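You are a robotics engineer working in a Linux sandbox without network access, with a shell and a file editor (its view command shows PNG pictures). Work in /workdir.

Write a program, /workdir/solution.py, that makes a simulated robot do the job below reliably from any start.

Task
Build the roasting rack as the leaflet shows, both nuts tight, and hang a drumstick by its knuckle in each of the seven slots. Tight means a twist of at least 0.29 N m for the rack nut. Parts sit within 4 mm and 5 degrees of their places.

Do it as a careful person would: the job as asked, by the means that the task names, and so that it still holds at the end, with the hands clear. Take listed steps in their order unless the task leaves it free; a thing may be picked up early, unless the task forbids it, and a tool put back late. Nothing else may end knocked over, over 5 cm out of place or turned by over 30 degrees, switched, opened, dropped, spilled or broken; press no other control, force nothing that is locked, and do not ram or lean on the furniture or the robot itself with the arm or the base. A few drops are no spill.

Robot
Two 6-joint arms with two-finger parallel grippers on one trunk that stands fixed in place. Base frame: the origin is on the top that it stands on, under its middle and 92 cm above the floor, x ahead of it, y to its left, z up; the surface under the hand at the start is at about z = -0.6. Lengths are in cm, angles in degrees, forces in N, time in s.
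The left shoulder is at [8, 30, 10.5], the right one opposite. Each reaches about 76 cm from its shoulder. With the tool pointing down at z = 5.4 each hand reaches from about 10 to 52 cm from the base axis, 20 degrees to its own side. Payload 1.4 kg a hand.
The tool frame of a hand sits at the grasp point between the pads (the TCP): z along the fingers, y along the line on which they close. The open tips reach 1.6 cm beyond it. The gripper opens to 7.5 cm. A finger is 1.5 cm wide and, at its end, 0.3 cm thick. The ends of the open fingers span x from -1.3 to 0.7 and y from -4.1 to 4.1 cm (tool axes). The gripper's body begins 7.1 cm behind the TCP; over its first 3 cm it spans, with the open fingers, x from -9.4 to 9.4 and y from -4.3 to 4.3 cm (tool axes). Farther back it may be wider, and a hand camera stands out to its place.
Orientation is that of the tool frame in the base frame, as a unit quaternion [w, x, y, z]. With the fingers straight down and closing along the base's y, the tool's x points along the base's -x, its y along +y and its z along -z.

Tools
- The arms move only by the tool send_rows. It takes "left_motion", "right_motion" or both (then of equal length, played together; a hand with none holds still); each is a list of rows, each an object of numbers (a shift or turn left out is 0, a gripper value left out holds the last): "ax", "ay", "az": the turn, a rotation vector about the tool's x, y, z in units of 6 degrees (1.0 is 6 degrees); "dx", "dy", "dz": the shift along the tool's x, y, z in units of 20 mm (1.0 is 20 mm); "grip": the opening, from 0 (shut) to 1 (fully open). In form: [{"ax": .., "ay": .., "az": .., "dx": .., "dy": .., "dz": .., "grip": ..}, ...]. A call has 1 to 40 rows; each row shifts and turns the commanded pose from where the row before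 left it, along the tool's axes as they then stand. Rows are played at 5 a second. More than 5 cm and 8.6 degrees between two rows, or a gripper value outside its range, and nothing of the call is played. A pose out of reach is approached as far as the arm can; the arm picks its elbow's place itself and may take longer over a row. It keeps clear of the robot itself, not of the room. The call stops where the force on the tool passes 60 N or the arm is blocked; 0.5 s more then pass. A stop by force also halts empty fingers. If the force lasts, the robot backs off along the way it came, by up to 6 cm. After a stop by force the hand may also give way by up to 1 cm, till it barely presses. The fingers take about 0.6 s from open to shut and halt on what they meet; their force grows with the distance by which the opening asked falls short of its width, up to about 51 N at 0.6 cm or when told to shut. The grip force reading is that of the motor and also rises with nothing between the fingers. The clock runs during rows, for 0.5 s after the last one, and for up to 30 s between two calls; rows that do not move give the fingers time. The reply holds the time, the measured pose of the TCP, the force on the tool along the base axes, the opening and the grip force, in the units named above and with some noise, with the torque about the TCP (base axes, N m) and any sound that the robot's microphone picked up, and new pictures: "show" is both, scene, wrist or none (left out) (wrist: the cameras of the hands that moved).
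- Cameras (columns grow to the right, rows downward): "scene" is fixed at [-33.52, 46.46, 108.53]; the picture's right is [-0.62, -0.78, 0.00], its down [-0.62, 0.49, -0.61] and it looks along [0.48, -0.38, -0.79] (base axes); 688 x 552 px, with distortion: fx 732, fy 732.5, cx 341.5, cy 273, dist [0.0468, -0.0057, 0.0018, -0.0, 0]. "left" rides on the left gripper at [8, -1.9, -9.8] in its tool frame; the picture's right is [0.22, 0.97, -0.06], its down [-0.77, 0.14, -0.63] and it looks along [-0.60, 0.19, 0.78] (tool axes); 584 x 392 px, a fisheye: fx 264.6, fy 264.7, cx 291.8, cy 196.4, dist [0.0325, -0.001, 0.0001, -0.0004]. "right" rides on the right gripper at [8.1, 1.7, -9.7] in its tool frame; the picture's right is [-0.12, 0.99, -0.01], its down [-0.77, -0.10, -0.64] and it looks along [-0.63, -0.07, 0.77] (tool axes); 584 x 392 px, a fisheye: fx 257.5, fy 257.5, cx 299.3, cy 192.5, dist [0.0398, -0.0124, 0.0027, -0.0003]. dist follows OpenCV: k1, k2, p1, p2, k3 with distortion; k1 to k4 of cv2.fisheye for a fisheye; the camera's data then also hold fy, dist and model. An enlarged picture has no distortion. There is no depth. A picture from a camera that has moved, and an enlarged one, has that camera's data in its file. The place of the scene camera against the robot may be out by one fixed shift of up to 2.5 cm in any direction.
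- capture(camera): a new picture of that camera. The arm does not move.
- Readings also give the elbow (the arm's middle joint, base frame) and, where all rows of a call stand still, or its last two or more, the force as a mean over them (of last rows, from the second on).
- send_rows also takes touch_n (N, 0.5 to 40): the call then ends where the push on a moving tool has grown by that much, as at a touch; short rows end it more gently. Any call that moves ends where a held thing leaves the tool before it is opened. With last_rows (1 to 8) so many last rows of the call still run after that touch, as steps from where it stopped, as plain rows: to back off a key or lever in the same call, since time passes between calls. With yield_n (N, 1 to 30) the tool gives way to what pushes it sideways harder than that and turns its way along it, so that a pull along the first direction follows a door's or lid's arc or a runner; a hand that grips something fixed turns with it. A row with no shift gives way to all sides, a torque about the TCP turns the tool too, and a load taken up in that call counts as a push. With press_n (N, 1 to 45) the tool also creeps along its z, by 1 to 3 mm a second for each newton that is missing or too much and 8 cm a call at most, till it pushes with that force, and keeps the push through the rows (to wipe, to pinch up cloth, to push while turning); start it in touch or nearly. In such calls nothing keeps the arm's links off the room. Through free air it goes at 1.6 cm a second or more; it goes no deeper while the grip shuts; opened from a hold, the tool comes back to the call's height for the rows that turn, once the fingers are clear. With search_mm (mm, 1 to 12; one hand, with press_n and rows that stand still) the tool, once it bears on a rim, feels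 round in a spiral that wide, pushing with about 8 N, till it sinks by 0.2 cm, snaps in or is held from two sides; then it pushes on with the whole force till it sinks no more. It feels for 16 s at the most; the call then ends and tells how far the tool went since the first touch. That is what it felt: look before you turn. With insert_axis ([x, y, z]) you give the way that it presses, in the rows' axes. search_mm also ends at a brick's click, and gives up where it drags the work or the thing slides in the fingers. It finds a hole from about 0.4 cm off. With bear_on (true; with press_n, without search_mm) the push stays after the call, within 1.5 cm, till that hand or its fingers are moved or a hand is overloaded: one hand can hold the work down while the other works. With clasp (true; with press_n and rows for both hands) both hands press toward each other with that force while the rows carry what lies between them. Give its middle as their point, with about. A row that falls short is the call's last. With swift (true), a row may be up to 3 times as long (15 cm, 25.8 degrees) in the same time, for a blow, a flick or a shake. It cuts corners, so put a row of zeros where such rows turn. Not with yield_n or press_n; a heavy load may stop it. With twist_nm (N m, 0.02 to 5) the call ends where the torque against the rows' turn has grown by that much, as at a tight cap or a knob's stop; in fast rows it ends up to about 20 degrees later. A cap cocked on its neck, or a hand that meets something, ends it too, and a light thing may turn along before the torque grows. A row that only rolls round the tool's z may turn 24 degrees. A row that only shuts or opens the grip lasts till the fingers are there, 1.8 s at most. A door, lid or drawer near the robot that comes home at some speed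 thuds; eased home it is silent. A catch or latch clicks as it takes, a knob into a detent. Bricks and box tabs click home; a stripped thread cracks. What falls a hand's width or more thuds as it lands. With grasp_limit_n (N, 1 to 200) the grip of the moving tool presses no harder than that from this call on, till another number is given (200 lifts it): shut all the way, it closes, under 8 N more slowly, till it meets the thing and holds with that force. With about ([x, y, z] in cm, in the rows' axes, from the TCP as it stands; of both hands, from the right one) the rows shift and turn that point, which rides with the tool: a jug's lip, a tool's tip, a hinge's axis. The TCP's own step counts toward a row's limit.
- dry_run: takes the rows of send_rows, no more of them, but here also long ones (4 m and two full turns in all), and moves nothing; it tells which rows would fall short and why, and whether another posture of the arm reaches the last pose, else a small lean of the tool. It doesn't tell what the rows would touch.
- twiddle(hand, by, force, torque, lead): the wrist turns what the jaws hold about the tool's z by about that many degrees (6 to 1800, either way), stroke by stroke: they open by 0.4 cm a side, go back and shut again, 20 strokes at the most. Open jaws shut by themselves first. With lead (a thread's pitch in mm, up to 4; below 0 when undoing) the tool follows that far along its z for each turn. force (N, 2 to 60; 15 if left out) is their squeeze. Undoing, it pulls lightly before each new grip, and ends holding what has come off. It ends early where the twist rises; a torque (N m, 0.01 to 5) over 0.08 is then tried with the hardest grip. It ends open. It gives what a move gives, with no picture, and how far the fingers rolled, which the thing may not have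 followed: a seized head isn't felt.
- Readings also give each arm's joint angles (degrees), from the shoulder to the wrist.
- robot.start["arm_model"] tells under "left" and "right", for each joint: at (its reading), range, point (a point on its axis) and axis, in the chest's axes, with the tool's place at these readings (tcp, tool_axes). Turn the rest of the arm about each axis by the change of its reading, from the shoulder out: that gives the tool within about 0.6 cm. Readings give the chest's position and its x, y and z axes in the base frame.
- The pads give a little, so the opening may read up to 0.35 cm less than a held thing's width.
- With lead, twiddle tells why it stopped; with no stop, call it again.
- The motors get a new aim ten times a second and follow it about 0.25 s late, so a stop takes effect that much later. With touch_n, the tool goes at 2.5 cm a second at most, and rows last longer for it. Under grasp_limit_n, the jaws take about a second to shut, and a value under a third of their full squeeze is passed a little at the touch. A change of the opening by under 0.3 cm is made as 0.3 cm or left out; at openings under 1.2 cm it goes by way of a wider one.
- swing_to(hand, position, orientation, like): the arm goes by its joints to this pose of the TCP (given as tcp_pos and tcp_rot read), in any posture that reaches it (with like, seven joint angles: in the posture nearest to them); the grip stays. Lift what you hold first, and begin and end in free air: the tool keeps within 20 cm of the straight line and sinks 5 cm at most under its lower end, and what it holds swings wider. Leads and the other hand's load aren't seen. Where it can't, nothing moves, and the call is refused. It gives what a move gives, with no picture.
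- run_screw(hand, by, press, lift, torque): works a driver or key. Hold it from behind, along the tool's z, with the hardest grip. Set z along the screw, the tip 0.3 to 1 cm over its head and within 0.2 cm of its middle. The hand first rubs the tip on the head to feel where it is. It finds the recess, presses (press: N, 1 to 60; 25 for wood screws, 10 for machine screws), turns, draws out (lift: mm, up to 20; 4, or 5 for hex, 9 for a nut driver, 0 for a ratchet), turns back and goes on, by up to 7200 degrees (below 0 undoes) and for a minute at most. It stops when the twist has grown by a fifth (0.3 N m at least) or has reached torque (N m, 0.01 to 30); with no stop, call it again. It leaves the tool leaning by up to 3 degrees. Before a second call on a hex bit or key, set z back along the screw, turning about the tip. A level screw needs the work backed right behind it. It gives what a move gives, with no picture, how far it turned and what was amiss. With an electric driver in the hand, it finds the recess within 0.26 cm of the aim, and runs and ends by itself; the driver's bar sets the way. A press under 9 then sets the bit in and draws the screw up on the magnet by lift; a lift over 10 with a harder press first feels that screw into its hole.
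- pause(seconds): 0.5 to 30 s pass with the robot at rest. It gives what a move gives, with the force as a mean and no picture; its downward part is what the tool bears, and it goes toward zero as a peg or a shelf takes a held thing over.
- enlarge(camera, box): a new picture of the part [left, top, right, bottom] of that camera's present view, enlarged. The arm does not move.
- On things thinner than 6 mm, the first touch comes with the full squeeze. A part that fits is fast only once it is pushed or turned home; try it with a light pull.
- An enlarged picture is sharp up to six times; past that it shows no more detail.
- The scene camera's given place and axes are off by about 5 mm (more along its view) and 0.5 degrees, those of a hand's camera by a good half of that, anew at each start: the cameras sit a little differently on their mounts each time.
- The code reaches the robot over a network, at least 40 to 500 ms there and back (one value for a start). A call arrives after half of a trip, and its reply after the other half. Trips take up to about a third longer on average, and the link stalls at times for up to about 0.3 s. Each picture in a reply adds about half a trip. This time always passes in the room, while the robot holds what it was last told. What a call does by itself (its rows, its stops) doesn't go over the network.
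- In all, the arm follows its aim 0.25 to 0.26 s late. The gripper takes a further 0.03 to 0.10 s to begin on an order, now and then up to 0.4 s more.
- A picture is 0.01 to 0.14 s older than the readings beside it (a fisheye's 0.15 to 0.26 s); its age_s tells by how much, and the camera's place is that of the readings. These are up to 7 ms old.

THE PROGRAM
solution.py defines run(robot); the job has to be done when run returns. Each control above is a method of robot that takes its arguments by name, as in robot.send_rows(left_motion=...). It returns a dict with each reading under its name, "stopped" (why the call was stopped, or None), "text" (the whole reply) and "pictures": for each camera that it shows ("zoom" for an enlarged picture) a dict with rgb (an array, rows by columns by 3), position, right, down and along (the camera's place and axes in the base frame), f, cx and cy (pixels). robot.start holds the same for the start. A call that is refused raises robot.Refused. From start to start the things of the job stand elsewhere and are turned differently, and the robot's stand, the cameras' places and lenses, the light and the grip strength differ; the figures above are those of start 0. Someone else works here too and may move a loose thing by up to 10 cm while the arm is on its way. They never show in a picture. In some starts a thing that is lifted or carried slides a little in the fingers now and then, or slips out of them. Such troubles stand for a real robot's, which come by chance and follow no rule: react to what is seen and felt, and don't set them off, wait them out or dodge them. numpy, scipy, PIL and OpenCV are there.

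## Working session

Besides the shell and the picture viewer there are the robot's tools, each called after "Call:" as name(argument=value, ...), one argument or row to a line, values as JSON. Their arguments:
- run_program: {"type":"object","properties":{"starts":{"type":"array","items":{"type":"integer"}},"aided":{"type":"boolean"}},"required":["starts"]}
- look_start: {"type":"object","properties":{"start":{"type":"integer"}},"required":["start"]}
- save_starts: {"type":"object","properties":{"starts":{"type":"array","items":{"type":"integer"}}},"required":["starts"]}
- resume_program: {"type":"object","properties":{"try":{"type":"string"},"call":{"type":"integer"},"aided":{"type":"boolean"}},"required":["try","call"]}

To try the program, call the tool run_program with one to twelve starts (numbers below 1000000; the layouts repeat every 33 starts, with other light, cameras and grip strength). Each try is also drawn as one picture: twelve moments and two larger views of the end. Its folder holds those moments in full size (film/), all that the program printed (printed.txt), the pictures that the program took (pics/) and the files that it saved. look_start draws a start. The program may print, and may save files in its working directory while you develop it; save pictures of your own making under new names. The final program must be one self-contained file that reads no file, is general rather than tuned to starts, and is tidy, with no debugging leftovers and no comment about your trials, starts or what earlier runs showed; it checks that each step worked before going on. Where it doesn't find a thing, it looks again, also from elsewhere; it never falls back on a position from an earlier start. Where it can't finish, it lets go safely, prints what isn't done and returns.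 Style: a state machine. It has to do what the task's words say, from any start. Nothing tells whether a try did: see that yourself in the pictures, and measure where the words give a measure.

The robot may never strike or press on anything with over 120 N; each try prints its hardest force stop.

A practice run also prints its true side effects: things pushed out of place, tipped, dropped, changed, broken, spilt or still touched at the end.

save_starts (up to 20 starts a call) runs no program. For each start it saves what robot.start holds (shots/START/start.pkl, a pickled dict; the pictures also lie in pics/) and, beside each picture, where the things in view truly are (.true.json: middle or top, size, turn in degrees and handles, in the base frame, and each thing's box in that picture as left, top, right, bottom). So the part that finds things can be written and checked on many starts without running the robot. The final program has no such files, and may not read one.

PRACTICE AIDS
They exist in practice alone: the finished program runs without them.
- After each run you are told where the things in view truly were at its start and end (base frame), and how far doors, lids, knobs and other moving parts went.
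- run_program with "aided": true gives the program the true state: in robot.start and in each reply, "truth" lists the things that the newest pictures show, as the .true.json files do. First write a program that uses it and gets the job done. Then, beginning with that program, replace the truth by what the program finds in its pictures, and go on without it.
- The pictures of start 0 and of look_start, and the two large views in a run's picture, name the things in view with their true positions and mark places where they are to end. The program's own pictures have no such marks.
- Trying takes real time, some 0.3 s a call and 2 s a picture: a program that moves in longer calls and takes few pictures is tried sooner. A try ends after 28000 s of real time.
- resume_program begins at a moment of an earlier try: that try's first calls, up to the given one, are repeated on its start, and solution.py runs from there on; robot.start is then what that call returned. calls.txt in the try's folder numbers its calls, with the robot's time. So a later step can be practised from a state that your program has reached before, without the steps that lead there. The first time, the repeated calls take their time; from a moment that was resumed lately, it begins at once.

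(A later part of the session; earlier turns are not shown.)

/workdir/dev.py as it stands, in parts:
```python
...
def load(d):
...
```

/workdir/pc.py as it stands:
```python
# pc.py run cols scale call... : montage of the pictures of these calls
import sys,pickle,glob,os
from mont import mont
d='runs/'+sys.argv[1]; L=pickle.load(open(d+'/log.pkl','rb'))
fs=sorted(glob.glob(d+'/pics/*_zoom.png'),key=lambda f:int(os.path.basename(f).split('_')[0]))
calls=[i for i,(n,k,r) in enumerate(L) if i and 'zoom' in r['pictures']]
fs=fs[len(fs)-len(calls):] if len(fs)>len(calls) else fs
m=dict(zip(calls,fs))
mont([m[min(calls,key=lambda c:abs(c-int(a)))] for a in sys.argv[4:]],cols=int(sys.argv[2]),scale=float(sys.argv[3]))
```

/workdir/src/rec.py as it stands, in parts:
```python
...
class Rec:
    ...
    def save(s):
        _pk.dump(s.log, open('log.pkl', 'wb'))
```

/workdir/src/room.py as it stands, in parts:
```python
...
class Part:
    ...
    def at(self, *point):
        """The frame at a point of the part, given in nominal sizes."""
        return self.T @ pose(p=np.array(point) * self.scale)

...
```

View /workdir/runs/041_start147/film.png

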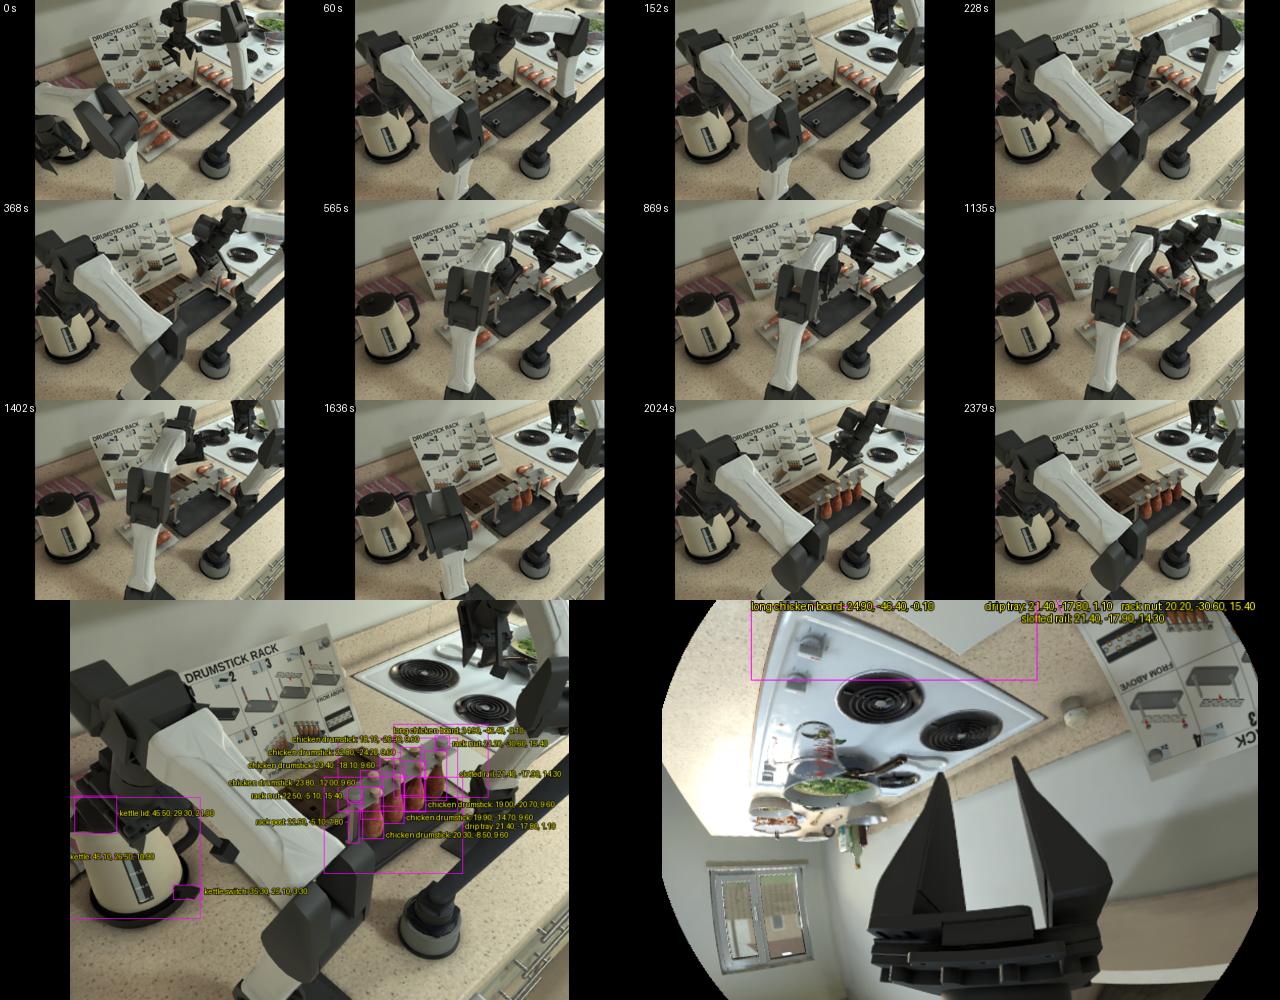

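```bash
cd /workdir && cat > rs.py <<'E'
# reseat / hang statistics: release place, tool axes in the rail frame, place found afterwards
import sys,glob,re,pickle,numpy as np
from scipy.spatial.transform import Rotation as R
np.set_printoptions(precision=2,suppress=True,linewidth=200)
num=lambda s:[float(x) for x in re.findall(r'-?\d+\.?\d*(?:e-?\d+)?',s)]
rows=[]
for g in sys.argv[2:]:
  for d in sorted(glob.glob('runs/'+g)):
    L=open(d+'/out.txt').read().split('\n'); log=pickle.load(open(d+'/log.pkl','rb'))
    for i,l in enumerate(L):
        if ' fetch knuckle' in l: hand='left' if ' left ' in l else 'right'
        if '] %s '%sys.argv[1] in l:
            n=int(num(l)[0]); v=num(l); at=v[-3:]; kn=v[-6:-3]
            if n>=len(log): continue
            m=n
            while hand+'_tcp_rot' not in log[m][2]: m-=1
            q=log[m][2][hand+'_tcp_rot']; Rt=R.from_quat([*q[1:],q[0]]).as_matrix()
            if sys.argv[1]=='held':
                h=next((x for x in L[i:i+6] if ' hung ' in x),None)
                if not h: continue
                seat=tuple(num(h)[1:3])
            else:
                j=max(k for k in range(i) if 'STATE check' in L[k])
                c=[num(x) for x in L[j:i] if '] slant' in x and num(x)[2]*at[1]>0]
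                p=log[m][2][hand+'_tcp_pos']
                f=[x for x in L[j:i] if ' fit' in x and ' rail ' in x][0]; ry=num(f)[3]
                seat=tuple(min(c,key=lambda c:abs(-c[1]-(p[1]-ry)))[1:3])
            s=next((num(x) for x in L[i:] if '] slant' in x and tuple(num(x)[1:3])==seat),None)
            if s is None: continue
            sg=seat[1]; rel=abs(at[1])-1.88; fin=s[4]*sg
            rows.append([rel,fin,Rt[0,0]*sg,Rt[0,1]*sg,Rt[0,2]*sg,Rt[2,0],Rt[2,1],at[2],*kn,*seat,hand=='left'])
            if sys.argv[1]=='reheld': print(d[5:],n,hand[0],seat,'rel %.2f fin %.2f skid %.2f'%(rel,fin,fin-rel),'x.out %.2f x.up %.2f y.out %.2f'%(Rt[0,0]*sg,Rt[2,0],Rt[0,1]*sg),'h',at[2],'kn',kn[0],kn[2],'slant',s[5:7])
np.save('/tmp/rows.npy',np.array(rows,float))
E
python rs.py reheld '038*' '039*' '041*'
```

```text
039_start107 991 r (2.9, -1.0) rel -0.07 fin -0.10 skid -0.03 x.out 0.96 x.up -0.25 y.out 0.12 h 0.31 kn 0.13 1.21 slant [-0.48, 0.6]
039_start107 1143 l (-5.8, 1.0) rel 0.08 fin -0.02 skid -0.10 x.out -0.92 x.up -0.34 y.out 0.22 h 0.2 kn 0.27 1.34 slant [-0.23, -0.31]
039_start107 1178 r (5.8, 1.0) rel 0.09 fin -0.09 skid -0.18 x.out -0.92 x.up -0.35 y.out 0.15 h 0.25 kn 0.26 1.34 slant [-0.08, -0.85]
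039_start107 1211 r (0.0, 1.0) rel 0.09 fin 0.00 skid -0.09 x.out -0.93 x.up -0.34 y.out 0.15 h 0.15 kn 0.31 1.3 slant [0.25, 0.37]
039_start107 1243 l (-8.7, -1.0) rel -0.07 fin 0.07 skid 0.14 x.out 0.92 x.up -0.34 y.out -0.22 h 0.15 kn 0.22 1.33 slant [1.83, -0.06]
039_start108 959 r (2.9, -1.0) rel -0.11 fin -0.20 skid -0.09 x.out 0.85 x.up -0.35 y.out 0.43 h 0.2 kn 0.3 1.32 slant [-0.46, 0.04]
039_start108 1119 r (8.7, -1.0) rel -0.09 fin 0.23 skid 0.32 x.out 0.71 x.up -0.38 y.out 0.65 h 0.3 kn 0.28 1.29 slant [-0.3, -0.38]
039_start108 1157 r (5.8, 1.0) rel 0.02 fin -0.06 skid -0.08 x.out -0.92 x.up -0.36 y.out -0.19 h 0.11 kn 0.24 1.25 slant [-0.59, -0.45]
039_start108 1198 r (0.0, 1.0) rel -0.05 fin -0.15 skid -0.10 x.out -0.92 x.up -0.36 y.out -0.20 h 0.19 kn 0.1 1.14 slant [-0.58, -0.31]
039_start108 1238 r (-2.9, -1.0) rel -0.04 fin 0.13 skid 0.17 x.out 0.83 x.up -0.37 y.out 0.44 h 0.17 kn 0.29 1.32 slant [2.08, -0.61]
039_start108 1280 r (8.7, -1.0) rel -0.04 fin 0.23 skid 0.27 x.out 0.71 x.up -0.37 y.out 0.66 h 0.12 kn 0.34 1.32 slant [0.47, 3.67]
039_start110 817 r (8.7, -1.0) rel -0.04 fin 0.04 skid 0.08 x.out 0.89 x.up -0.45 y.out 0.02 h 0.14 kn 0.3 1.29 slant [0.21, -0.06]
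039_start110 849 r (2.9, -1.0) rel -0.05 fin 1.42 skid 1.47 x.out 0.90 x.up -0.44 y.out 0.01 h 0.14 kn 0.25 1.17 slant [0.16, 1.44]
039_start110 893 r (8.7, -1.0) rel -0.03 fin 1.38 skid 1.41 x.out 0.90 x.up -0.44 y.out 0.03 h 0.25 kn 0.29 1.24 slant [-0.39, 1.67]
039_start110 933 r (8.7, -1.0) rel -0.05 fin 0.21 skid 0.26 x.out 0.90 x.up -0.44 y.out 0.02 h 0.21 kn 0.19 1.27 slant [-0.06, 0.9]
039_start110 968 r (2.9, -1.0) rel -0.07 fin 1.35 skid 1.42 x.out 0.89 x.up -0.45 y.out 0.02 h 0.19 kn 0.36 1.25 slant [-0.33, 2.15]
039_start110 1008 r (8.7, -1.0) rel 0.04 fin 1.35 skid 1.31 x.out 0.89 x.up -0.45 y.out 0.01 h 0.33 kn 0.25 1.34 slant [0.0, 0.0]
039_start110 1048 r (8.7, -1.0) rel -0.15 fin 0.41 skid 0.56 x.out 0.89 x.up -0.45 y.out 0.01 h 0.1 kn 0.36 1.44 slant [-0.2, 0.76]
039_start111 954 l (5.8, 1.0) rel 0.05 fin 0.13 skid 0.08 x.out -0.93 x.up -0.34 y.out 0.19 h 0.28 kn 0.3 1.24 slant [0.94, 0.22]
039_start111 983 l (-8.7, -1.0) rel -0.03 fin 0.18 skid 0.21 x.out 0.95 x.up -0.27 y.out -0.20 h 0.17 kn 0.16 1.02 slant [0.04, -0.5]
039_start111 1017 l (-2.9, -1.0) rel -0.10 fin 0.17 skid 0.27 x.out 0.95 x.up -0.26 y.out -0.20 h 0.24 kn 0.29 1.29 slant [5.7, -0.67]
039_start111 1051 l (-2.9, -1.0) rel -0.03 fin 0.18 skid 0.21 x.out 0.95 x.up -0.27 y.out -0.20 h 0.25 kn 0.33 1.19 slant [-1.93, -0.39]
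039_start111 1084 l (0.0, 1.0) rel 0.10 fin 0.05 skid -0.05 x.out -0.95 x.up -0.26 y.out 0.19 h 0.17 kn 0.25 1.17 slant [-0.71, -0.02]
039_start111 1116 l (-5.8, 1.0) rel 0.03 fin 0.06 skid 0.03 x.out -0.95 x.up -0.27 y.out 0.20 h 0.22 kn 0.31 1.29 slant [-0.25, -0.21]
039_start112 919 l (-8.7, -1.0) rel 0.07 fin -0.17 skid -0.24 x.out 0.93 x.up -0.36 y.out 0.04 h 0.08 kn 0.77 2.01 slant [-0.85, 0.39]
039_start112 1072 r (5.8, 1.0) rel 0.05 fin 0.00 skid -0.05 x.out -0.94 x.up -0.33 y.out -0.02 h 0.23 kn 0.25 1.16 slant [-0.03, -0.53]
039_start112 1105 l (0.0, 1.0) rel 0.08 fin -0.03 skid -0.11 x.out -0.90 x.up -0.43 y.out -0.05 h 0.21 kn 0.33 1.29 slant [1.63, -0.67]
039_start112 1147 r (8.7, -1.0) rel -0.12 fin -0.15 skid -0.03 x.out 0.94 x.up -0.33 y.out 0.02 h 0.04 kn 0.09 1.11 slant [0.36, 0.29]
039_start112 1191 r (2.9, -1.0) rel -0.04 fin 0.26 skid 0.30 x.out 0.91 x.up -0.41 y.out 0.01 h 0.12 kn 0.25 1.25 slant [0.37, -0.04]
039_start121 1178 r (-8.7, -1.0) rel -0.10 fin -0.15 skid -0.05 x.out 0.93 x.up -0.30 y.out 0.23 h 0.19 kn 0.22 1.25 slant [-0.37, -0.19]
039_start121 1213 r (-2.9, -1.0) rel -0.03 fin 0.66 skid 0.69 x.out 0.90 x.up -0.43 y.out -0.03 h 0.21 kn 0.29 1.27 slant [0.2, 0.31]
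039_start121 1258 r (-2.9, -1.0) rel -0.03 fin 0.01 skid 0.04 x.out 0.90 x.up -0.44 y.out -0.04 h 0.29 kn 0.45 1.38 slant [-0.27, 0.48]
039_start121 1296 r (-8.7, -1.0) rel -0.12 fin 0.04 skid 0.16 x.out 0.94 x.up -0.29 y.out 0.23 h 0.24 kn 0.27 1.23 slant [0.14, 0.25]
039_start135 928 l (-8.7, -1.0) rel -0.05 fin 0.15 skid 0.20 x.out 0.89 x.up -0.45 y.out -0.09 h 0.17 kn 0.18 1.28 slant [-0.77, -0.47]
039_start135 963 r (8.7, -1.0) rel -0.09 fin 0.25 skid 0.34 x.out 0.92 x.up -0.37 y.out 0.11 h 0.27 kn 0.35 1.12 slant [-0.98, -0.19]
039_start135 999 r (-2.9, -1.0) rel -0.06 fin 0.14 skid 0.20 x.out 0.89 x.up -0.30 y.out 0.37 h 0.23 kn 0.04 1.11 slant [-0.73, 0.91]
039_start135 1032 r (2.9, -1.0) rel -0.03 fin 0.53 skid 0.56 x.out 0.93 x.up -0.36 y.out 0.12 h 0.22 kn 0.28 1.3 slant [-0.12, 0.12]
039_start135 1066 r (2.9, -1.0) rel -0.04 fin 0.38 skid 0.42 x.out 0.93 x.up -0.37 y.out 0.12 h 0.19 kn 0.33 1.13 slant [-0.34, 0.44]
039_start135 1101 r (2.9, -1.0) rel -0.19 fin 0.16 skid 0.35 x.out 0.93 x.up -0.37 y.out 0.11 h 0.33 kn 0.23 1.24 slant [-1.12, 0.29]
039_start135 1135 l (-2.9, -1.0) rel -0.07 fin 0.28 skid 0.35 x.out 0.88 x.up -0.38 y.out -0.34 h 0.21 kn 0.13 1.28 slant [-1.05, 0.66]
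039_start135 1173 l (-8.7, -1.0) rel 0.01 fin -0.03 skid -0.04 x.out 0.77 x.up -0.29 y.out -0.59 h 0.19 kn 0.16 1.32 slant [0.09, 0.43]
039_start135 1212 r (8.7, -1.0) rel -0.16 fin 0.21 skid 0.37 x.out 0.92 x.up -0.38 y.out 0.11 h 0.21 kn 0.18 1.37 slant [1.11, 1.3]
039_start135 1248 r (2.9, -1.0) rel -0.09 fin 0.15 skid 0.24 x.out 0.92 x.up -0.37 y.out 0.11 h 0.19 kn 0.21 1.31 slant [-0.16, 0.09]
039_start135 1409 l (-2.9, -1.0) rel -0.02 fin 0.38 skid 0.40 x.out 0.87 x.up -0.38 y.out -0.35 h 0.25 kn 0.14 1.31 slant [1.19, 0.14]
039_start135 1444 l (-5.8, 1.0) rel 0.00 fin -0.03 skid -0.03 x.out -0.89 x.up -0.45 y.out 0.10 h 0.25 kn 0.3 1.25 slant [0.63, 0.4]
039_start135 1479 r (2.9, -1.0) rel -0.09 fin 0.23 skid 0.32 x.out 0.93 x.up -0.37 y.out 0.11 h 0.22 kn 0.21 1.25 slant [0.57, -0.19]
039_start135 1515 l (-2.9, -1.0) rel -0.02 fin 0.27 skid 0.29 x.out 0.88 x.up -0.38 y.out -0.34 h 0.17 kn 0.16 1.32 slant [-1.68, 1.71]
039_start135 1553 r (8.7, -1.0) rel -0.10 fin 0.21 skid 0.31 x.out 0.89 x.up -0.45 y.out 0.12 h 0.19 kn 0.26 1.33 slant [-0.09, -0.11]
039_start135 1587 l (-8.7, -1.0) rel -0.09 fin 0.26 skid 0.35 x.out 0.90 x.up -0.29 y.out -0.36 h 0.17 kn 0.18 1.3 slant [0.72, -0.09]
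039_start135 1626 l (0.0, 1.0) rel 0.00 fin -0.04 skid -0.04 x.out -0.85 x.up -0.53 y.out 0.09 h 0.23 kn 0.31 1.28 slant [1.64, -0.14]
039_start135 1664 r (5.8, 1.0) rel -0.02 fin -0.11 skid -0.09 x.out -0.89 x.up -0.44 y.out 0.14 h 0.18 kn 0.27 1.28 slant [-1.15, -0.32]
039_start139 899 r (-2.9, -1.0) rel -0.05 fin 0.30 skid 0.35 x.out 0.88 x.up -0.46 y.out 0.20 h 0.22 kn 0.27 1.37 slant [-0.17, 0.41]
039_start139 1063 r (-2.9, -1.0) rel -0.07 fin 0.28 skid 0.35 x.out 0.85 x.up -0.51 y.out 0.20 h 0.19 kn 0.33 1.23 slant [-0.55, -0.65]
039_start139 1096 r (-2.9, -1.0) rel -0.08 fin 0.13 skid 0.21 x.out 0.82 x.up -0.46 y.out 0.44 h 0.18 kn 0.27 1.19 slant [0.6, -0.61]
039_start139 1133 r (8.7, -1.0) rel -0.08 fin 0.16 skid 0.24 x.out 0.87 x.up -0.47 y.out 0.20 h 0.3 kn 0.35 1.17 slant [1.06, 0.08]
039_start139 1170 r (2.9, -1.0) rel 0.00 fin 0.23 skid 0.23 x.out 0.91 x.up -0.38 y.out 0.20 h 0.14 kn 0.25 1.13 slant [1.2, -0.93]
039_start139 1204 r (-5.8, 1.0) rel 0.05 fin 0.17 skid 0.12 x.out -0.90 x.up -0.43 y.out 0.06 h 0.26 kn 0.25 1.32 slant [0.78, 1.01]
039_start139 1237 r (2.9, -1.0) rel -0.07 fin 0.27 skid 0.34 x.out 0.88 x.up -0.45 y.out 0.20 h 0.17 kn 0.17 1.19 slant [6.03, -0.42]
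039_start139 1277 r (2.9, -1.0) rel -0.05 fin -0.04 skid 0.01 x.out 0.91 x.up -0.38 y.out 0.21 h 0.23 kn 0.17 1.12 slant [0.79, -0.29]
039_start139 1309 r (-5.8, 1.0) rel 0.02 fin 0.31 skid 0.29 x.out -0.90 x.up -0.43 y.out 0.06 h 0.23 kn 0.25 1.21 slant [0.63, 3.15]
039_start139 1342 r (-5.8, 1.0) rel 0.10 fin 0.31 skid 0.21 x.out -0.90 x.up -0.43 y.out 0.06 h 0.26 kn 0.22 1.15 slant [-1.57, 0.65]
039_start139 1379 r (-5.8, 1.0) rel 0.03 fin 0.13 skid 0.10 x.out -0.90 x.up -0.42 y.out 0.07 h 0.28 kn 0.24 1.28 slant [-3.12, -1.62]
039_start139 1414 r (0.0, 1.0) rel -0.02 fin -0.04 skid -0.02 x.out -0.93 x.up -0.37 y.out 0.06 h 0.22 kn 0.25 1.27 slant [-1.35, 0.86]
041_start147 1240 r (8.7, -1.0) rel 0.08 fin 0.46 skid 0.38 x.out 0.91 x.up -0.36 y.out 0.22 h 0.2 kn 0.23 1.36 slant [1.74, -0.51]
041_start147 1276 r (8.7, -1.0) rel -0.03 fin 0.34 skid 0.37 x.out 0.91 x.up -0.36 y.out 0.22 h 0.28 kn 0.27 1.26 slant [0.95, -0.5]
041_start147 1312 r (8.7, -1.0) rel -0.02 fin 0.34 skid 0.36 x.out 0.91 x.up -0.36 y.out 0.23 h 0.18 kn 0.32 1.38 slant [0.49, -0.35]
041_start147 1344 r (0.0, 1.0) rel 0.04 fin 0.32 skid 0.28 x.out -0.88 x.up -0.47 y.out 0.06 h 0.15 kn 0.38 1.34 slant [0.12, -1.2]
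041_start147 1379 r (0.0, 1.0) rel 0.03 fin 0.02 skid -0.01 x.out -0.89 x.up -0.45 y.out 0.06 h 0.29 kn 0.32 1.43 slant [-2.38, -1.04]
041_start151 1198 r (8.7, -1.0) rel 0.04 fin 0.27 skid 0.23 x.out 0.96 x.up -0.22 y.out 0.18 h 0.07 kn 0.11 1.15 slant [0.11, -0.53]
041_start152 1012 r (8.7, -1.0) rel -0.04 fin 0.24 skid 0.28 x.out 0.93 x.up -0.36 y.out 0.12 h 0.19 kn 0.31 1.19 slant [1.04, -0.6]
041_start155 1020 l (-8.7, -1.0) rel -0.07 fin 0.14 skid 0.21 x.out 0.85 x.up -0.38 y.out -0.42 h 0.22 kn 0.2 1.25 slant [-0.84, -0.99]
041_start155 1056 r (2.9, -1.0) rel -0.05 fin 0.16 skid 0.21 x.out 0.86 x.up -0.33 y.out 0.41 h 0.16 kn 0.27 1.25 slant [-0.15, -0.31]
041_start156 1342 r (-8.7, -1.0) rel -0.07 fin 0.21 skid 0.28 x.out 0.96 x.up -0.25 y.out 0.14 h 0.15 kn 0.28 1.15 slant [1.54, 0.6]
041_start157 1240 l (0.0, 1.0) rel 0.05 fin 0.04 skid -0.01 x.out -0.85 x.up -0.49 y.out 0.18 h 0.15 kn 0.27 1.17 slant [-1.12, -1.0]
041_start157 1270 l (-5.8, 1.0) rel 0.07 fin 0.08 skid 0.01 x.out -0.90 x.up -0.40 y.out 0.19 h 0.2 kn 0.3 1.29 slant [-2.15, 0.87]
041_start159 1005 l (2.9, -1.0) rel -0.03 fin -0.10 skid -0.07 x.out 0.84 x.up -0.52 y.out -0.21 h 0.26 kn 0.24 1.31 slant [-0.16, 1.05]
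041_start162 926 l (0.0, 1.0) rel 0.05 fin -0.02 skid -0.07 x.out -0.85 x.up -0.51 y.out 0.11 h 0.26 kn 0.23 1.3 slant [-0.76, 0.0]
041_start164 1184 r (-8.7, -1.0) rel -0.07 fin 0.17 skid 0.24 x.out 0.92 x.up -0.36 y.out 0.16 h 0.21 kn 0.26 1.09 slant [-0.59, -0.3]
```

```bash
cd /workdir && python rs.py held '039*' '041*' && python - <<'E'
import numpy as np
np.set_printoptions(precision=2,suppress=True,linewidth=200)
r=np.load('/tmp/rows.npy'); r=r[abs(r[:,1])<0.8]; print(len(r))
for sx,sy in [(-8.7,-1),(-2.9,-1),(2.9,-1),(8.7,-1),(-5.8,1),(0,1),(5.8,1)]:
    m=(r[:,11]==sx)&(r[:,12]==sy); a=r[m]; print(sx,sy,m.sum(),'rel %.2f fin %.2f sd %.2f xout %.2f'%(a[:,0].mean(),a[:,1].mean(),a[:,1].std(),a[:,2].mean()),np.sort(a[:,1]))
for nm,m in (('front x+',(r[:,12]<0)&(r[:,2]>0)),('front x-',(r[:,12]<0)&(r[:,2]<0)),('back x+',(r[:,12]>0)&(r[:,2]>0)),('back x-',(r[:,12]>0)&(r[:,2]<0))):
    a=r[m]; print(nm,m.sum(),'rel %.2f fin %.2f sd %.2f'%(a[:,0].mean(),a[:,1].mean(),a[:,1].std()))
A=np.c_[np.ones(len(r)),r[:,0],r[:,2],r[:,12],r[:,7],r[:,5]*r[:,2],abs(r[:,6])]
c=np.linalg.lstsq(A,r[:,1],rcond=None)[0]; print('1 rel xout row h xup*xout tilt',c,(r[:,1]-A@c).std(),r[:,1].std())
E
```

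```text
128
-8.7 -1 18 rel -0.15 fin 0.00 sd 0.19 xout 0.74 [-0.35 -0.21 -0.19 -0.16 -0.13 -0.11 -0.11 -0.11 -0.04 -0.03 -0.    0.03  0.13  0.19  0.22  0.24  0.26  0.37]
-2.9 -1 19 rel -0.13 fin 0.00 sd 0.15 xout 0.79 [-0.24 -0.2  -0.18 -0.17 -0.17 -0.16 -0.12  0.    0.03  0.03  0.04  0.05  0.07  0.09  0.13  0.14  0.17  0.22  0.27]
2.9 -1 21 rel -0.14 fin 0.07 sd 0.19 xout 0.77 [-0.19 -0.18 -0.17 -0.16 -0.16 -0.09 -0.05 -0.04  0.04  0.05  0.08  0.09  0.12  0.13  0.13  0.17  0.31  0.34  0.35  0.35  0.42]
8.7 -1 19 rel -0.13 fin 0.05 sd 0.19 xout 0.72 [-0.23 -0.2  -0.2  -0.17 -0.17 -0.07 -0.06 -0.    0.03  0.09  0.09  0.1   0.12  0.18  0.19  0.2   0.35  0.36  0.42]
-5.8 1 17 rel -0.06 fin 0.01 sd 0.13 xout -0.79 [-0.22 -0.11 -0.11 -0.1  -0.08 -0.07 -0.07 -0.02 -0.    0.01  0.03  0.09  0.1   0.1   0.11  0.21  0.3 ]
0 1 17 rel -0.09 fin -0.07 sd 0.13 xout -0.64 [-0.22 -0.18 -0.18 -0.16 -0.16 -0.15 -0.15 -0.11 -0.09 -0.08 -0.05 -0.05 -0.04 -0.01  0.01  0.02  0.35]
5.8 1 17 rel -0.08 fin -0.07 sd 0.12 xout -0.88 [-0.29 -0.18 -0.16 -0.16 -0.15 -0.13 -0.11 -0.1  -0.1  -0.09 -0.08 -0.01 -0.    0.01  0.05  0.09  0.26]
front x+ 75 rel -0.14 fin 0.03 sd 0.19
front x- 2 rel -0.03 fin 0.02 sd 0.07
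back x+ 2 rel -0.08 fin -0.04 sd 0.03
back x- 49 rel -0.08 fin -0.04 sd 0.13
1 rel xout row h xup*xout tilt [ 0.01  0.66  0.05  0.02  0.08 -0.09 -0.27] 0.15852136338202513 0.17048865603299682
```

```bash
cd /workdir && for s in 147 150 151 152 156 164; do echo == $s; grep -B5 -A3 TROUBLE runs/041_start$s/out.txt | grep -v "STATE recover" | cut -c1-190; done
```

```text
== 147
[148] STATE choose
[148] STATE lay_rail
[148] time 332.50 525
[148] fetch rail [ 23.69 -16.33   2.42] right 0.83 z [-0.33  0.38 -0.87]
[152]   fit15 rail [ 25.2  -15.4    2.65] d [1.51 0.94 0.23] [ 0.91 -1.49 -0.42] sup 0.82 0.55 174 -
[152] TROUBLE lay_rail the rail has moved
[152] STATE choose
[152] STATE lay_rail
--
[1195] fetch knuckle [ 19.61 -26.51  14.91] right -0.04 z [ 0.42  0.07 -0.91]
[1200]   fit180 rail [ 22.72 -17.49  14.87] d [-0.05  0.11  0.02] [-0.17 -0.28  0.13] sup 0.84 0.59 87 LL
[1200]   fit181 knuckle [ 19.78 -26.44  14.78] d [ 0.21 -0.04  0.  ] [0. 0. 0.] sup 0.65 0.30 40 L
[1207]   fit182 rail [ 22.74 -17.49  14.83] d [ 0.02  0.   -0.02] [-0.18 -0.14 -0.04] sup 0.88 0.58 69 LL
[1207]   fit183 knuckle [ 19.92 -26.46  14.76] d [ 0.12 -0.03  0.  ] [ 0.  0. -0.] sup 0.55 0.32 40 L
[1207] TROUBLE reseat_drumstick the drumstick is not where it was
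[1208] STATE check
[1208] time 2017.50 3219
== 150
[155]   fit15 rail [19.08 -3.75  2.34] d [-0.04 -0.03  0.08] [ 0.13  0.   -0.02] sup 0.95 0.55 131 -
[159] miss [-0.03 -0.03  0.06] [1.1 0.9 1.7] sag [-0.05 -0.08 -0.17 -0.07 -0.1   0.12]
[160] open -0.01 58.50
[164]   fit16 rail [18.89 -3.78 17.92] d [-0.03  0.01 -0.01] [-0.22  0.01  0.35] sup 0.86 0.48 228 LL
[164]   fit17 frame [19.12 -3.61 -0.  ] d [-0.06 -0.02 -0.  ] [ 0.    0.   -0.44] sup 0.58 0.32 362 LL
[164] TROUBLE lay_rail the tray is not where it was
[165] STATE check
[165] time 394.40 614
--
[895] fetch knuckle [ 20.   -34.9    1.92] right 0.98 z [-0.01 -0.17 -0.98]
[899]   fit120 drumstick [ 20.02 -34.78   2.  ] d [0.02 0.12 0.07] [-0.24  0.   -0.09] sup 0.81 0.44 70 L
[904] miss [ 0.07 -0.14  0.07] [-3.1  0.2 -1.8] sag [ 0.16  0.13 -0.27 -0.56 -0.04  0.27]
[907] open 0.06 3.30
[912]   fit121 drumstick [ 19.67 -35.42  13.01] d [-0.09 -0.   -0.12] [ 0.01 -0.26 -0.  ] sup 0.67 0.37 129 LL
[916] TROUBLE hang_drumstick stopped in row 12 (right hand): the held thing left the tool; the commanded pose is now the measured one
[917] STATE choose
[917] STATE hang_drumstick
--
[929]   fit125 drumstick [ 21.52 -34.36  15.05] d [ 0.12 -0.02  0.06] [ 0.06  0.49 -0.  ] sup 0.35 0.21 113 LL
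[929] upright 36.32 slant 0.00 tilt 0.00 way 29.63 35 0.39 7.00 [-0.24  0.    0.67]
[933]   fit126 drumstick [ 13.8  -12.76  14.72] d [ 0.01 -0.01 -0.32] [-0.12  1.38 -0.  ] sup 0.46 0.25 109 LL
[933] upright 30.94 slant -4.91 tilt 0.04 way 29.63 30 0.41 8.10 [0.34 0.01 1.23]
[933]   fit127 rail [19.52 -3.82 14.51] d [ 0.05  0.15 -0.  ] [-0.11 -0.07 -0.38] sup 0.54 0.31 76 LL
[933] TROUBLE hang_drumstick the rail is not where it was
[940] STATE check
[940] time 1730.90 3022
== 151
[455] time None 1272
[455] fetch nut [42.17 -1.76  0.77] left 2.28 z [ 0.07 -0.25 -0.97]
[460]   fit50 nut [42.17 -1.74  0.8 ] d [-0.01  0.03  0.03] [-0. -0.  0.] sup 0.98 0.60 41 L
[464] miss [ 0.06 -0.01  0.05] [-0.9  0.1 -1.1] sag [-0.03 -0.23 -0.05 -0.24 -0.42 -0.18]
[465] open -2.49 29.30
[465] TROUBLE fit_nut the fingers have missed the nut
[467] STATE choose
[467] STATE fit_nut
[467] time 833.30 1297
[467] fetch nut [42.17 -1.74  0.8 ] left 2.35 z [ 0.07 -0.25 -0.97]
[471]   fit51 nut [40.21 -3.14  0.87] d [-1.96 -1.4   0.07] [0. 0. 0.] sup 0.15 0.11 40 L
[471] TROUBLE fit_nut the nut is not where it was
[471] STATE choose
[471] STATE search
--
[918] STATE choose
[918] STATE hang_drumstick
[918] time None 2475
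[918] fetch knuckle [20.69 21.31  2.05] left 0.88 z [ 0.06 -0.64 -0.77]
[922]   fit118 drumstick [20.76 21.22  2.07] d [ 0.08 -0.08  0.04] [-0.25 -0.01  0.09] sup 0.59 0.28 80 L
[922] TROUBLE hang_drumstick the drumstick is not where it was
[923] STATE choose
[923] STATE search
== 152
[467]   fit53 nut [22.33  3.39 14.28] d [-0.13  0.07  0.03] [-0.  0.  0.] sup 0.80 0.48 80 LL
[478] wrench 5.50 [ 0.05  0.   -0.01  0.03  0.01  0.    0.02  0.  ] 0.06 2.43 [-1.6  1.   4.2] right [0.0, 0.1, 5.8]
[483]   fit54 nut [22.39  3.36 14.25] d [ 0.06 -0.03  0.05] [-0.  0.  0.] sup 0.80 0.48 80 LL
[493] wrench 6.00 [ 0.    0.01  0.04 -0.01 -0.03  0.01  0.02 -0.02] 0.06 2.43 [-1.2 -0.4  4.5] right [-0.3, -0.6, 7.1]
[498]   fit55 nut [22.45  3.36 14.23] d [ 0.06 -0.    0.07] [-0. -0. -0.] sup 0.57 0.33 80 LL
[498] TROUBLE fit_nut the nut is not where it was
[500] STATE check
[500] time 753.50 1439
--
[960]   fit151 knuckle [ 23.1  -17.61  14.01] d [0.1  0.02 0.  ] [-0.  0. -0.] sup 0.80 0.35 40 L
[965]   fit152 rail [23.96 -8.66 14.11] d [-0.03  0.03 -0.01] [ 0.01 -0.08  0.21] sup 0.95 0.59 57 LL
[965]   fit153 knuckle [ 23.12 -17.6   14.  ] d [ 0.05 -0.02  0.  ] [-0.  0. -0.] sup 0.85 0.33 40 L
[974] miss [-0.51 -0.08 -0.8 ] [-1.4 -0.2 19.3] sag [ 0.23  1.    1.   -0.21  1.   -1.  ]
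[977] open -0.76 0.10
[977] TROUBLE reseat_drumstick the fingers have missed the knuckle
[979] STATE check
[979] time 1372.80 2396
== 156
[351] STATE lay_rail
[351] time None 1022
[351] ease rail -10.44 0.97 0.97 [ 28.8  -20.87   2.28] [-0.  0.  1.]
[351] fetch rail [ 49.09 -16.58   2.19] right 0.97 z [ 0.35  0.1  -0.93]
[355]   fit25 rail [ 48.25 -17.04   2.18] d [-0.84 -0.46 -0.01] [-0.05  0.24 -2.43] sup 0.97 0.64 179 L
[355] TROUBLE lay_rail the rail has moved
[355] STATE choose
[355] STATE lay_rail
== 164
[666]   fit80 nut [ 23.97 -19.53  14.94] d [ 0.19 -0.02  0.02] [ 0.  0. -0.] sup 0.78 0.42 92 LL
[672] wrench 5.58 [-0.01  0.    0.  ] 0.08 2.55 [-1.1  1.2  0.9] right [-0.4, 0.3, 9.4]
[677]   fit81 nut [ 23.8  -19.54  14.9 ] d [-0.17 -0.01 -0.  ] [ 0. -0. -0.] sup 0.86 0.44 92 LL
[684] wrench 5.72 [0.01 0.02 0.03] 0.08 2.63 [-1.4  4.   0.2] right [-0.6, -0.2, 11.0]
[689]   fit82 nut [ 23.81 -19.51  14.91] d [0.01 0.02 0.02] [ 0. -0. -0.] sup 0.79 0.42 92 LL
[694] TROUBLE fit_nut the fingers have missed the nut
[697] STATE check
[697] time 1222.80 1938
```

```bash
cd /workdir && sed -n 60,240p src/room.py; python pc.py 041_start152 3 0.7 964 965 2>&1 | tail -2; ls runs/041_start152/fit153.jpg
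```

```text
    T, half, rounding = solid
    d = abs((points - T[:3, 3]) @ T[:3, :3]) - half
    return norm(np.maximum(d, 0)) + np.minimum(d.max(-1), 0) - rounding


class Room:
    """What the arms have to keep clear of, and ways between it."""

    def __init__(self, arms):
        self.arms, self.parts, self.missing, self.random = arms, [], [], np.random.default_rng(0)
        self.tall, self.worked, self.field = 0, np.array([foot(hand) - X * x for hand in SIDE for x in (0, 30)]), None

    def all(self, kind):
        return [p for p in self.parts if p.kind == kind]

    def loose(self, kind):
        return [p for p in self.all(kind) if p.seat is None]

    def fitted(self, kind):
        return [p for p in self.all(kind) if p.seat is not None]

    def whim(self, part, shape=None):
        """Chance terms for the merits of plans, so that a part with which things went wrong is tried in other ways."""
        return self.random.normal(0, 0.12 * min(part.failures, 4), shape)

    def chart(self, views):
        heights = ndimage.maximum_filter(relief(views, grid(*SPACE, 0.4, 0)), 9)
        self.tall = sample(np.float32(heights + 2 * (heights > 0)), (grid(*SPACE, 1.0, 0) - SPACE[0])[..., :2] / 0.4)

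    def fence(self):
        """Map the distance to tall things, to the robot's mast and feet, and to the unknown beyond the parts' area."""
        self.worked = np.vstack([self.worked] + [p.points() for p in self.parts])
        floor, sides = grid(*SPACE, 1.0, 0), spatial.ConvexHull(self.worked[:, :2]).equations
        beyond, x, y = (floor[..., :2] @ sides[:, :2].T + sides[:, 2]).max(-1), floor[..., 0], floor[..., 1]
        mast, feet = np.hypot(x + 3, y), np.hypot(x - foot("left")[0], abs(y) - foot("left")[1])
        wall = max(self.worked[:, 1].max() + ELBOW_ROOM - 2, self.worked[4:, 1].max() + ELBOW_ROOM + 5)
        heights = np.max([self.tall * (beyond > 1), UNKNOWN_HEIGHT * (beyond > ELBOW_ROOM), 99 * (mast < 6.3), 8 * (mast < 8),
                          15 * (feet < 6), 99 * (y > wall)], 0)
        z = np.arange(SPACE[1, 2])
        free = (z >= heights[..., None]) & ((z < CUPBOARD_HEIGHT) | (x < CUPBOARD_FRONT)[..., None])
        self.field = np.float32(ndimage.distance_transform_edt(free).swapaxes(0, 1))

    def choose_rests(self):
        """Turn each arm's resting pose outward, as far as there is room."""
        for arm in self.arms:
            rests = arm.rest + np.outer(range(0, 36, 5), SIDE[arm.hand] * np.eye(6)[0])
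            arm.rest = rests[np.cumprod(self.to_surroundings(*arm.balls(rests[1:], FULL_OPENING)).min(1) > 1).sum()]

    def to_surroundings(self, centres, radii):
        return ndimage.map_coordinates(self.field, np.moveaxis(centres - SPACE[0], -1, 0), order=1, mode="nearest") - radii

    def to_parts(self, centres, radii, skip):
        """The gap, up to 5 cm, between each of these balls and the parts."""
        gaps = np.full(centres.shape[:-1], 5.0)
        for solid in [s for p in self.parts if p not in skip for s in p.solids()]:
            reach = abs(solid[0][:3, :3]) @ solid[1] + solid[2] + 5 + radii[:, None]
            near = np.nonzero((abs(centres - solid[0][:3, 3]) < reach).all(-1))
            gaps[near] = np.minimum(gaps[near], distance(solid, centres[near]) - radii[near[-1]])
        return gaps

    def overlap(self, part, T, skip):
        return -self.to_parts(apply(T, part.balls[:, :3]), part.balls[:, 3], [part, *skip]).min()

    def vacant(self, part, poses, skip=()):
        """Those of these poses in which there is room for a part."""
        centres, radii = np.array([apply(T, part.balls[:, :3]) for T in poses]), part.balls[:, 3]
        return poses[np.minimum(self.to_parts(centres, radii, [part, *skip]), self.to_surroundings(centres, radii)).min(1) > 0.7]

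    def gaps(self, arm, q, span=None, skip=(), beside=None):
        """Gaps by row of joint angles, kind of obstacle and ball of the arm.

        The other arm is at rest, or at all the angles given beside. A missing post or rack may stand anywhere.
        A sideways tilt, which would lever a dangling drumstick out of the fingers, counts as an obstacle."""
        def from_upper(shoulder):
            offsets = (centres - shoulder[:, None, :3, 3]) @ shoulder[:, :3, :3]
            return norm(offsets - np.clip(offsets, 0, UPPER * Z)) - radii - 5.6

        other, frames, (centres, radii) = arm.other, chain(arm.hand, q), arm.balls(q, span)
        beside = other.rest[None] if beside is None else beside
        (others, sizes), spare = other.balls(beside, FULL_OPENING), 3.5 if norm(beside - other.rest).max() <= 1 else 1
        apart = spatial.distance.cdist(centres.reshape(-1, 3), others.reshape(-1, 3)) - np.tile(sizes, len(others))
        apart = np.minimum(apart.min(1).reshape(len(q), -1) - radii - spare, from_upper(chain(other.hand, beside[:1])[1]))
        wrists = spatial.distance.cdist(frames[4][:, :3, 3], chain(other.hand, beside)[4][:, :3, 3]).min(1, keepdims=True)
        wrist_out = ((frames[5] - frames[0])[:, :3, 3] * frames[0][:, :3, 0]).sum(1)
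        floor = POST_LENGTH + 2 if any(p.kind in ("post", "tray") for p in self.missing) else BOARD
        itself = np.where(np.arange(len(radii)) < N_HAND_BALLS, from_upper(frames[1]), wrist_out[:, None] - 2)
        level = 7 - 20 * abs(frames[6][:, 2, 1:2]) * (span is None and arm.dangling)
        gaps = np.stack(np.broadcast_arrays(self.to_parts(centres, radii, [arm.load, *skip]), self.to_surroundings(centres, radii),
                                            centres[..., 2] - floor - radii, level, apart, wrists - WRISTS_APART, itself), 1)
        berths = [berth * (norm(centres[:, :N_HAND_BALLS] - place).mean(1) < 7) for place, berth in arm.refusals]
        gaps[:, -3:] -= np.max([np.zeros(len(q)), *berths], 0)[:, None, None]
        return gaps

    def note_refusal(self, arm):
        """The robot let the arm come no nearer to itself than this, so like poses of the hand get a wider berth."""
        known, arm.refusals = arm.refusals, []
        gap = self.gaps(arm, arm.q[None], beside=arm.other.aim[None])[0, -3:].min()
        arm.refusals = [*known, (arm.balls(arm.q)[0][:N_HAND_BALLS], np.clip(gap + 1, 0, 4))]

    def clearance(self, arm, q):
        return self.gaps(arm, q).min((1, 2))

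    def comfort(self, arm, stages, span, skip, beside=None, give=0):
        """From 0 (barely) to 1 (easily), or below 0: how well the arm can take each choice of pose in all its stages.

        In a stage with give, the joints may fall short by so many degrees."""
        angles = [arm.angles(poses) for poses in stages]
        comfort = np.minimum((slack(np.array(angles)).T + give).min(1) / 12, 1)
        for q in angles:
            live = comfort > 0
            if live.any():
                gaps = self.gaps(arm, q[live], span, skip, beside).min(1)
                gaps[:, :len(TIP_ALLOWANCE)] += TIP_ALLOWANCE
                comfort[live] = np.minimum(comfort[live], gaps.min(1) / 1.5)
        return comfort

    def roomy(self, arm, poses):
        """Joint angles for those of these poses that lie in free air, and their indices."""
        q = arm.angles(poses)
        k = np.nonzero(slack(q) > 2)[0]
        k = k[self.clearance(arm, q[k]) > 2.5] if len(k) else k
        return q[k], k

    def route(self, arm, goal):
        """Joint angles that lead to the goal through free air; near its ends the way may be as tight as they are."""
        ends, beside = np.array([arm.aim, goal]), arm.other.aim[None]
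        room, trees = self.gaps(arm, ends, beside=beside).min(2), ([ends[:1]], [ends[1:]])

        def allowed(q, margin):
            needed = (room - 0.3 + 0.05 * margin * effort(q[:, None], ends)[..., None]).min(1)
            return (self.gaps(arm, q, beside=beside).min(2) > np.minimum(needed, margin)).all(1)

        def free(a, b, margin):
            q = np.linspace(a, b, 3 + int(effort(a, b)))
            return allowed(q[::5], margin).all() and allowed(q, margin).all()

        def shortened(way, margin):
            k = next(k for k in range(len(way) - 1, 0, -1) if k == 1 or free(way[0], way[k], margin))
            return [way[k]] + (shortened(way[k:], margin) if k < len(way) - 1 else [])

        if free(*ends, 2):
            return [goal]
        for margin, spread in zip(*combinations((2, 1, 1, 0.6, 0.6), (6, 12, 25, 45))):
            aside = self.random.normal(0, spread, (600, 6)) * (1, 1, 1, 0.5, 0.5, 1) * (self.random.random((600, 6)) < 0.6)
            aside[:, 3] -= aside[:, 1] + aside[:, 2]
            twigs = [self.random.choice([way[-1] for way in tree], 200) for tree in trees]
            vias = np.clip(self.random.permutation(np.vstack([np.linspace(*ends, 200), *twigs])) + aside, LOW + 1, HIGH - 1)
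            if arm.dangling:
                x, y = arm.tool(vias)[:, 2, :2].T
                vias[:, 5] = np.clip(vias[:, 5] - np.degrees(np.arctan(y / x)) * (abs(y) > 0.2), LOW[5] + 1, HIGH[5] - 1)
            vias = vias[allowed(vias, margin + 0.3)][:80]
            for via in vias[np.argsort(effort(vias[:, None], ends).sum(1))]:
                ways = []
                for tree in trees:
                    way = min(tree, key=lambda w: effort(w[-1], via))
                    if free(way[-1], via, margin):
                        ways.append(np.vstack([way, via]))
                        tree.append(ways[-1])
                if len(ways) == 2:
                    return shortened(np.vstack([ways[0], ways[1][-2::-1]]), margin)
        raise Trouble("there is no free way")

    def viewpoints(self, arm, target, side, reach):
        """Joint angles from which the camera sees the target from about that side and distance, with their faults."""
        n = 1200
        sides = unit(unit(side) + self.random.normal(0, 0.25, (n, 3)))
        eyes = target + sides * reach * self.random.uniform(0.85, 1.4, (n, 1))
        rays = unit(np.c_[self.random.uniform(-0.3, 0.3, n), self.random.uniform(-0.75, -0.45, n), np.ones(n)])
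        aimed = turn(unit(np.cross(sides, rays)), np.degrees(np.arccos(-(rays * sides).sum(1))))
        cameras = pose(turn(sides, self.random.uniform(0, 360, n)) @ aimed, eyes)
        q, k = self.roomy(arm, cameras @ inv(arm.calibration.camera(arm.hand)))
        faults = norm(eyes[k] - target - unit(side) * reach) + 0.03 * norm(q - arm.aim) + 10 * bool(arm.load)
        return [(fault, arm, angles) for fault, angles in zip(faults, q)]
runs/041_start152/fit153.jpg
```

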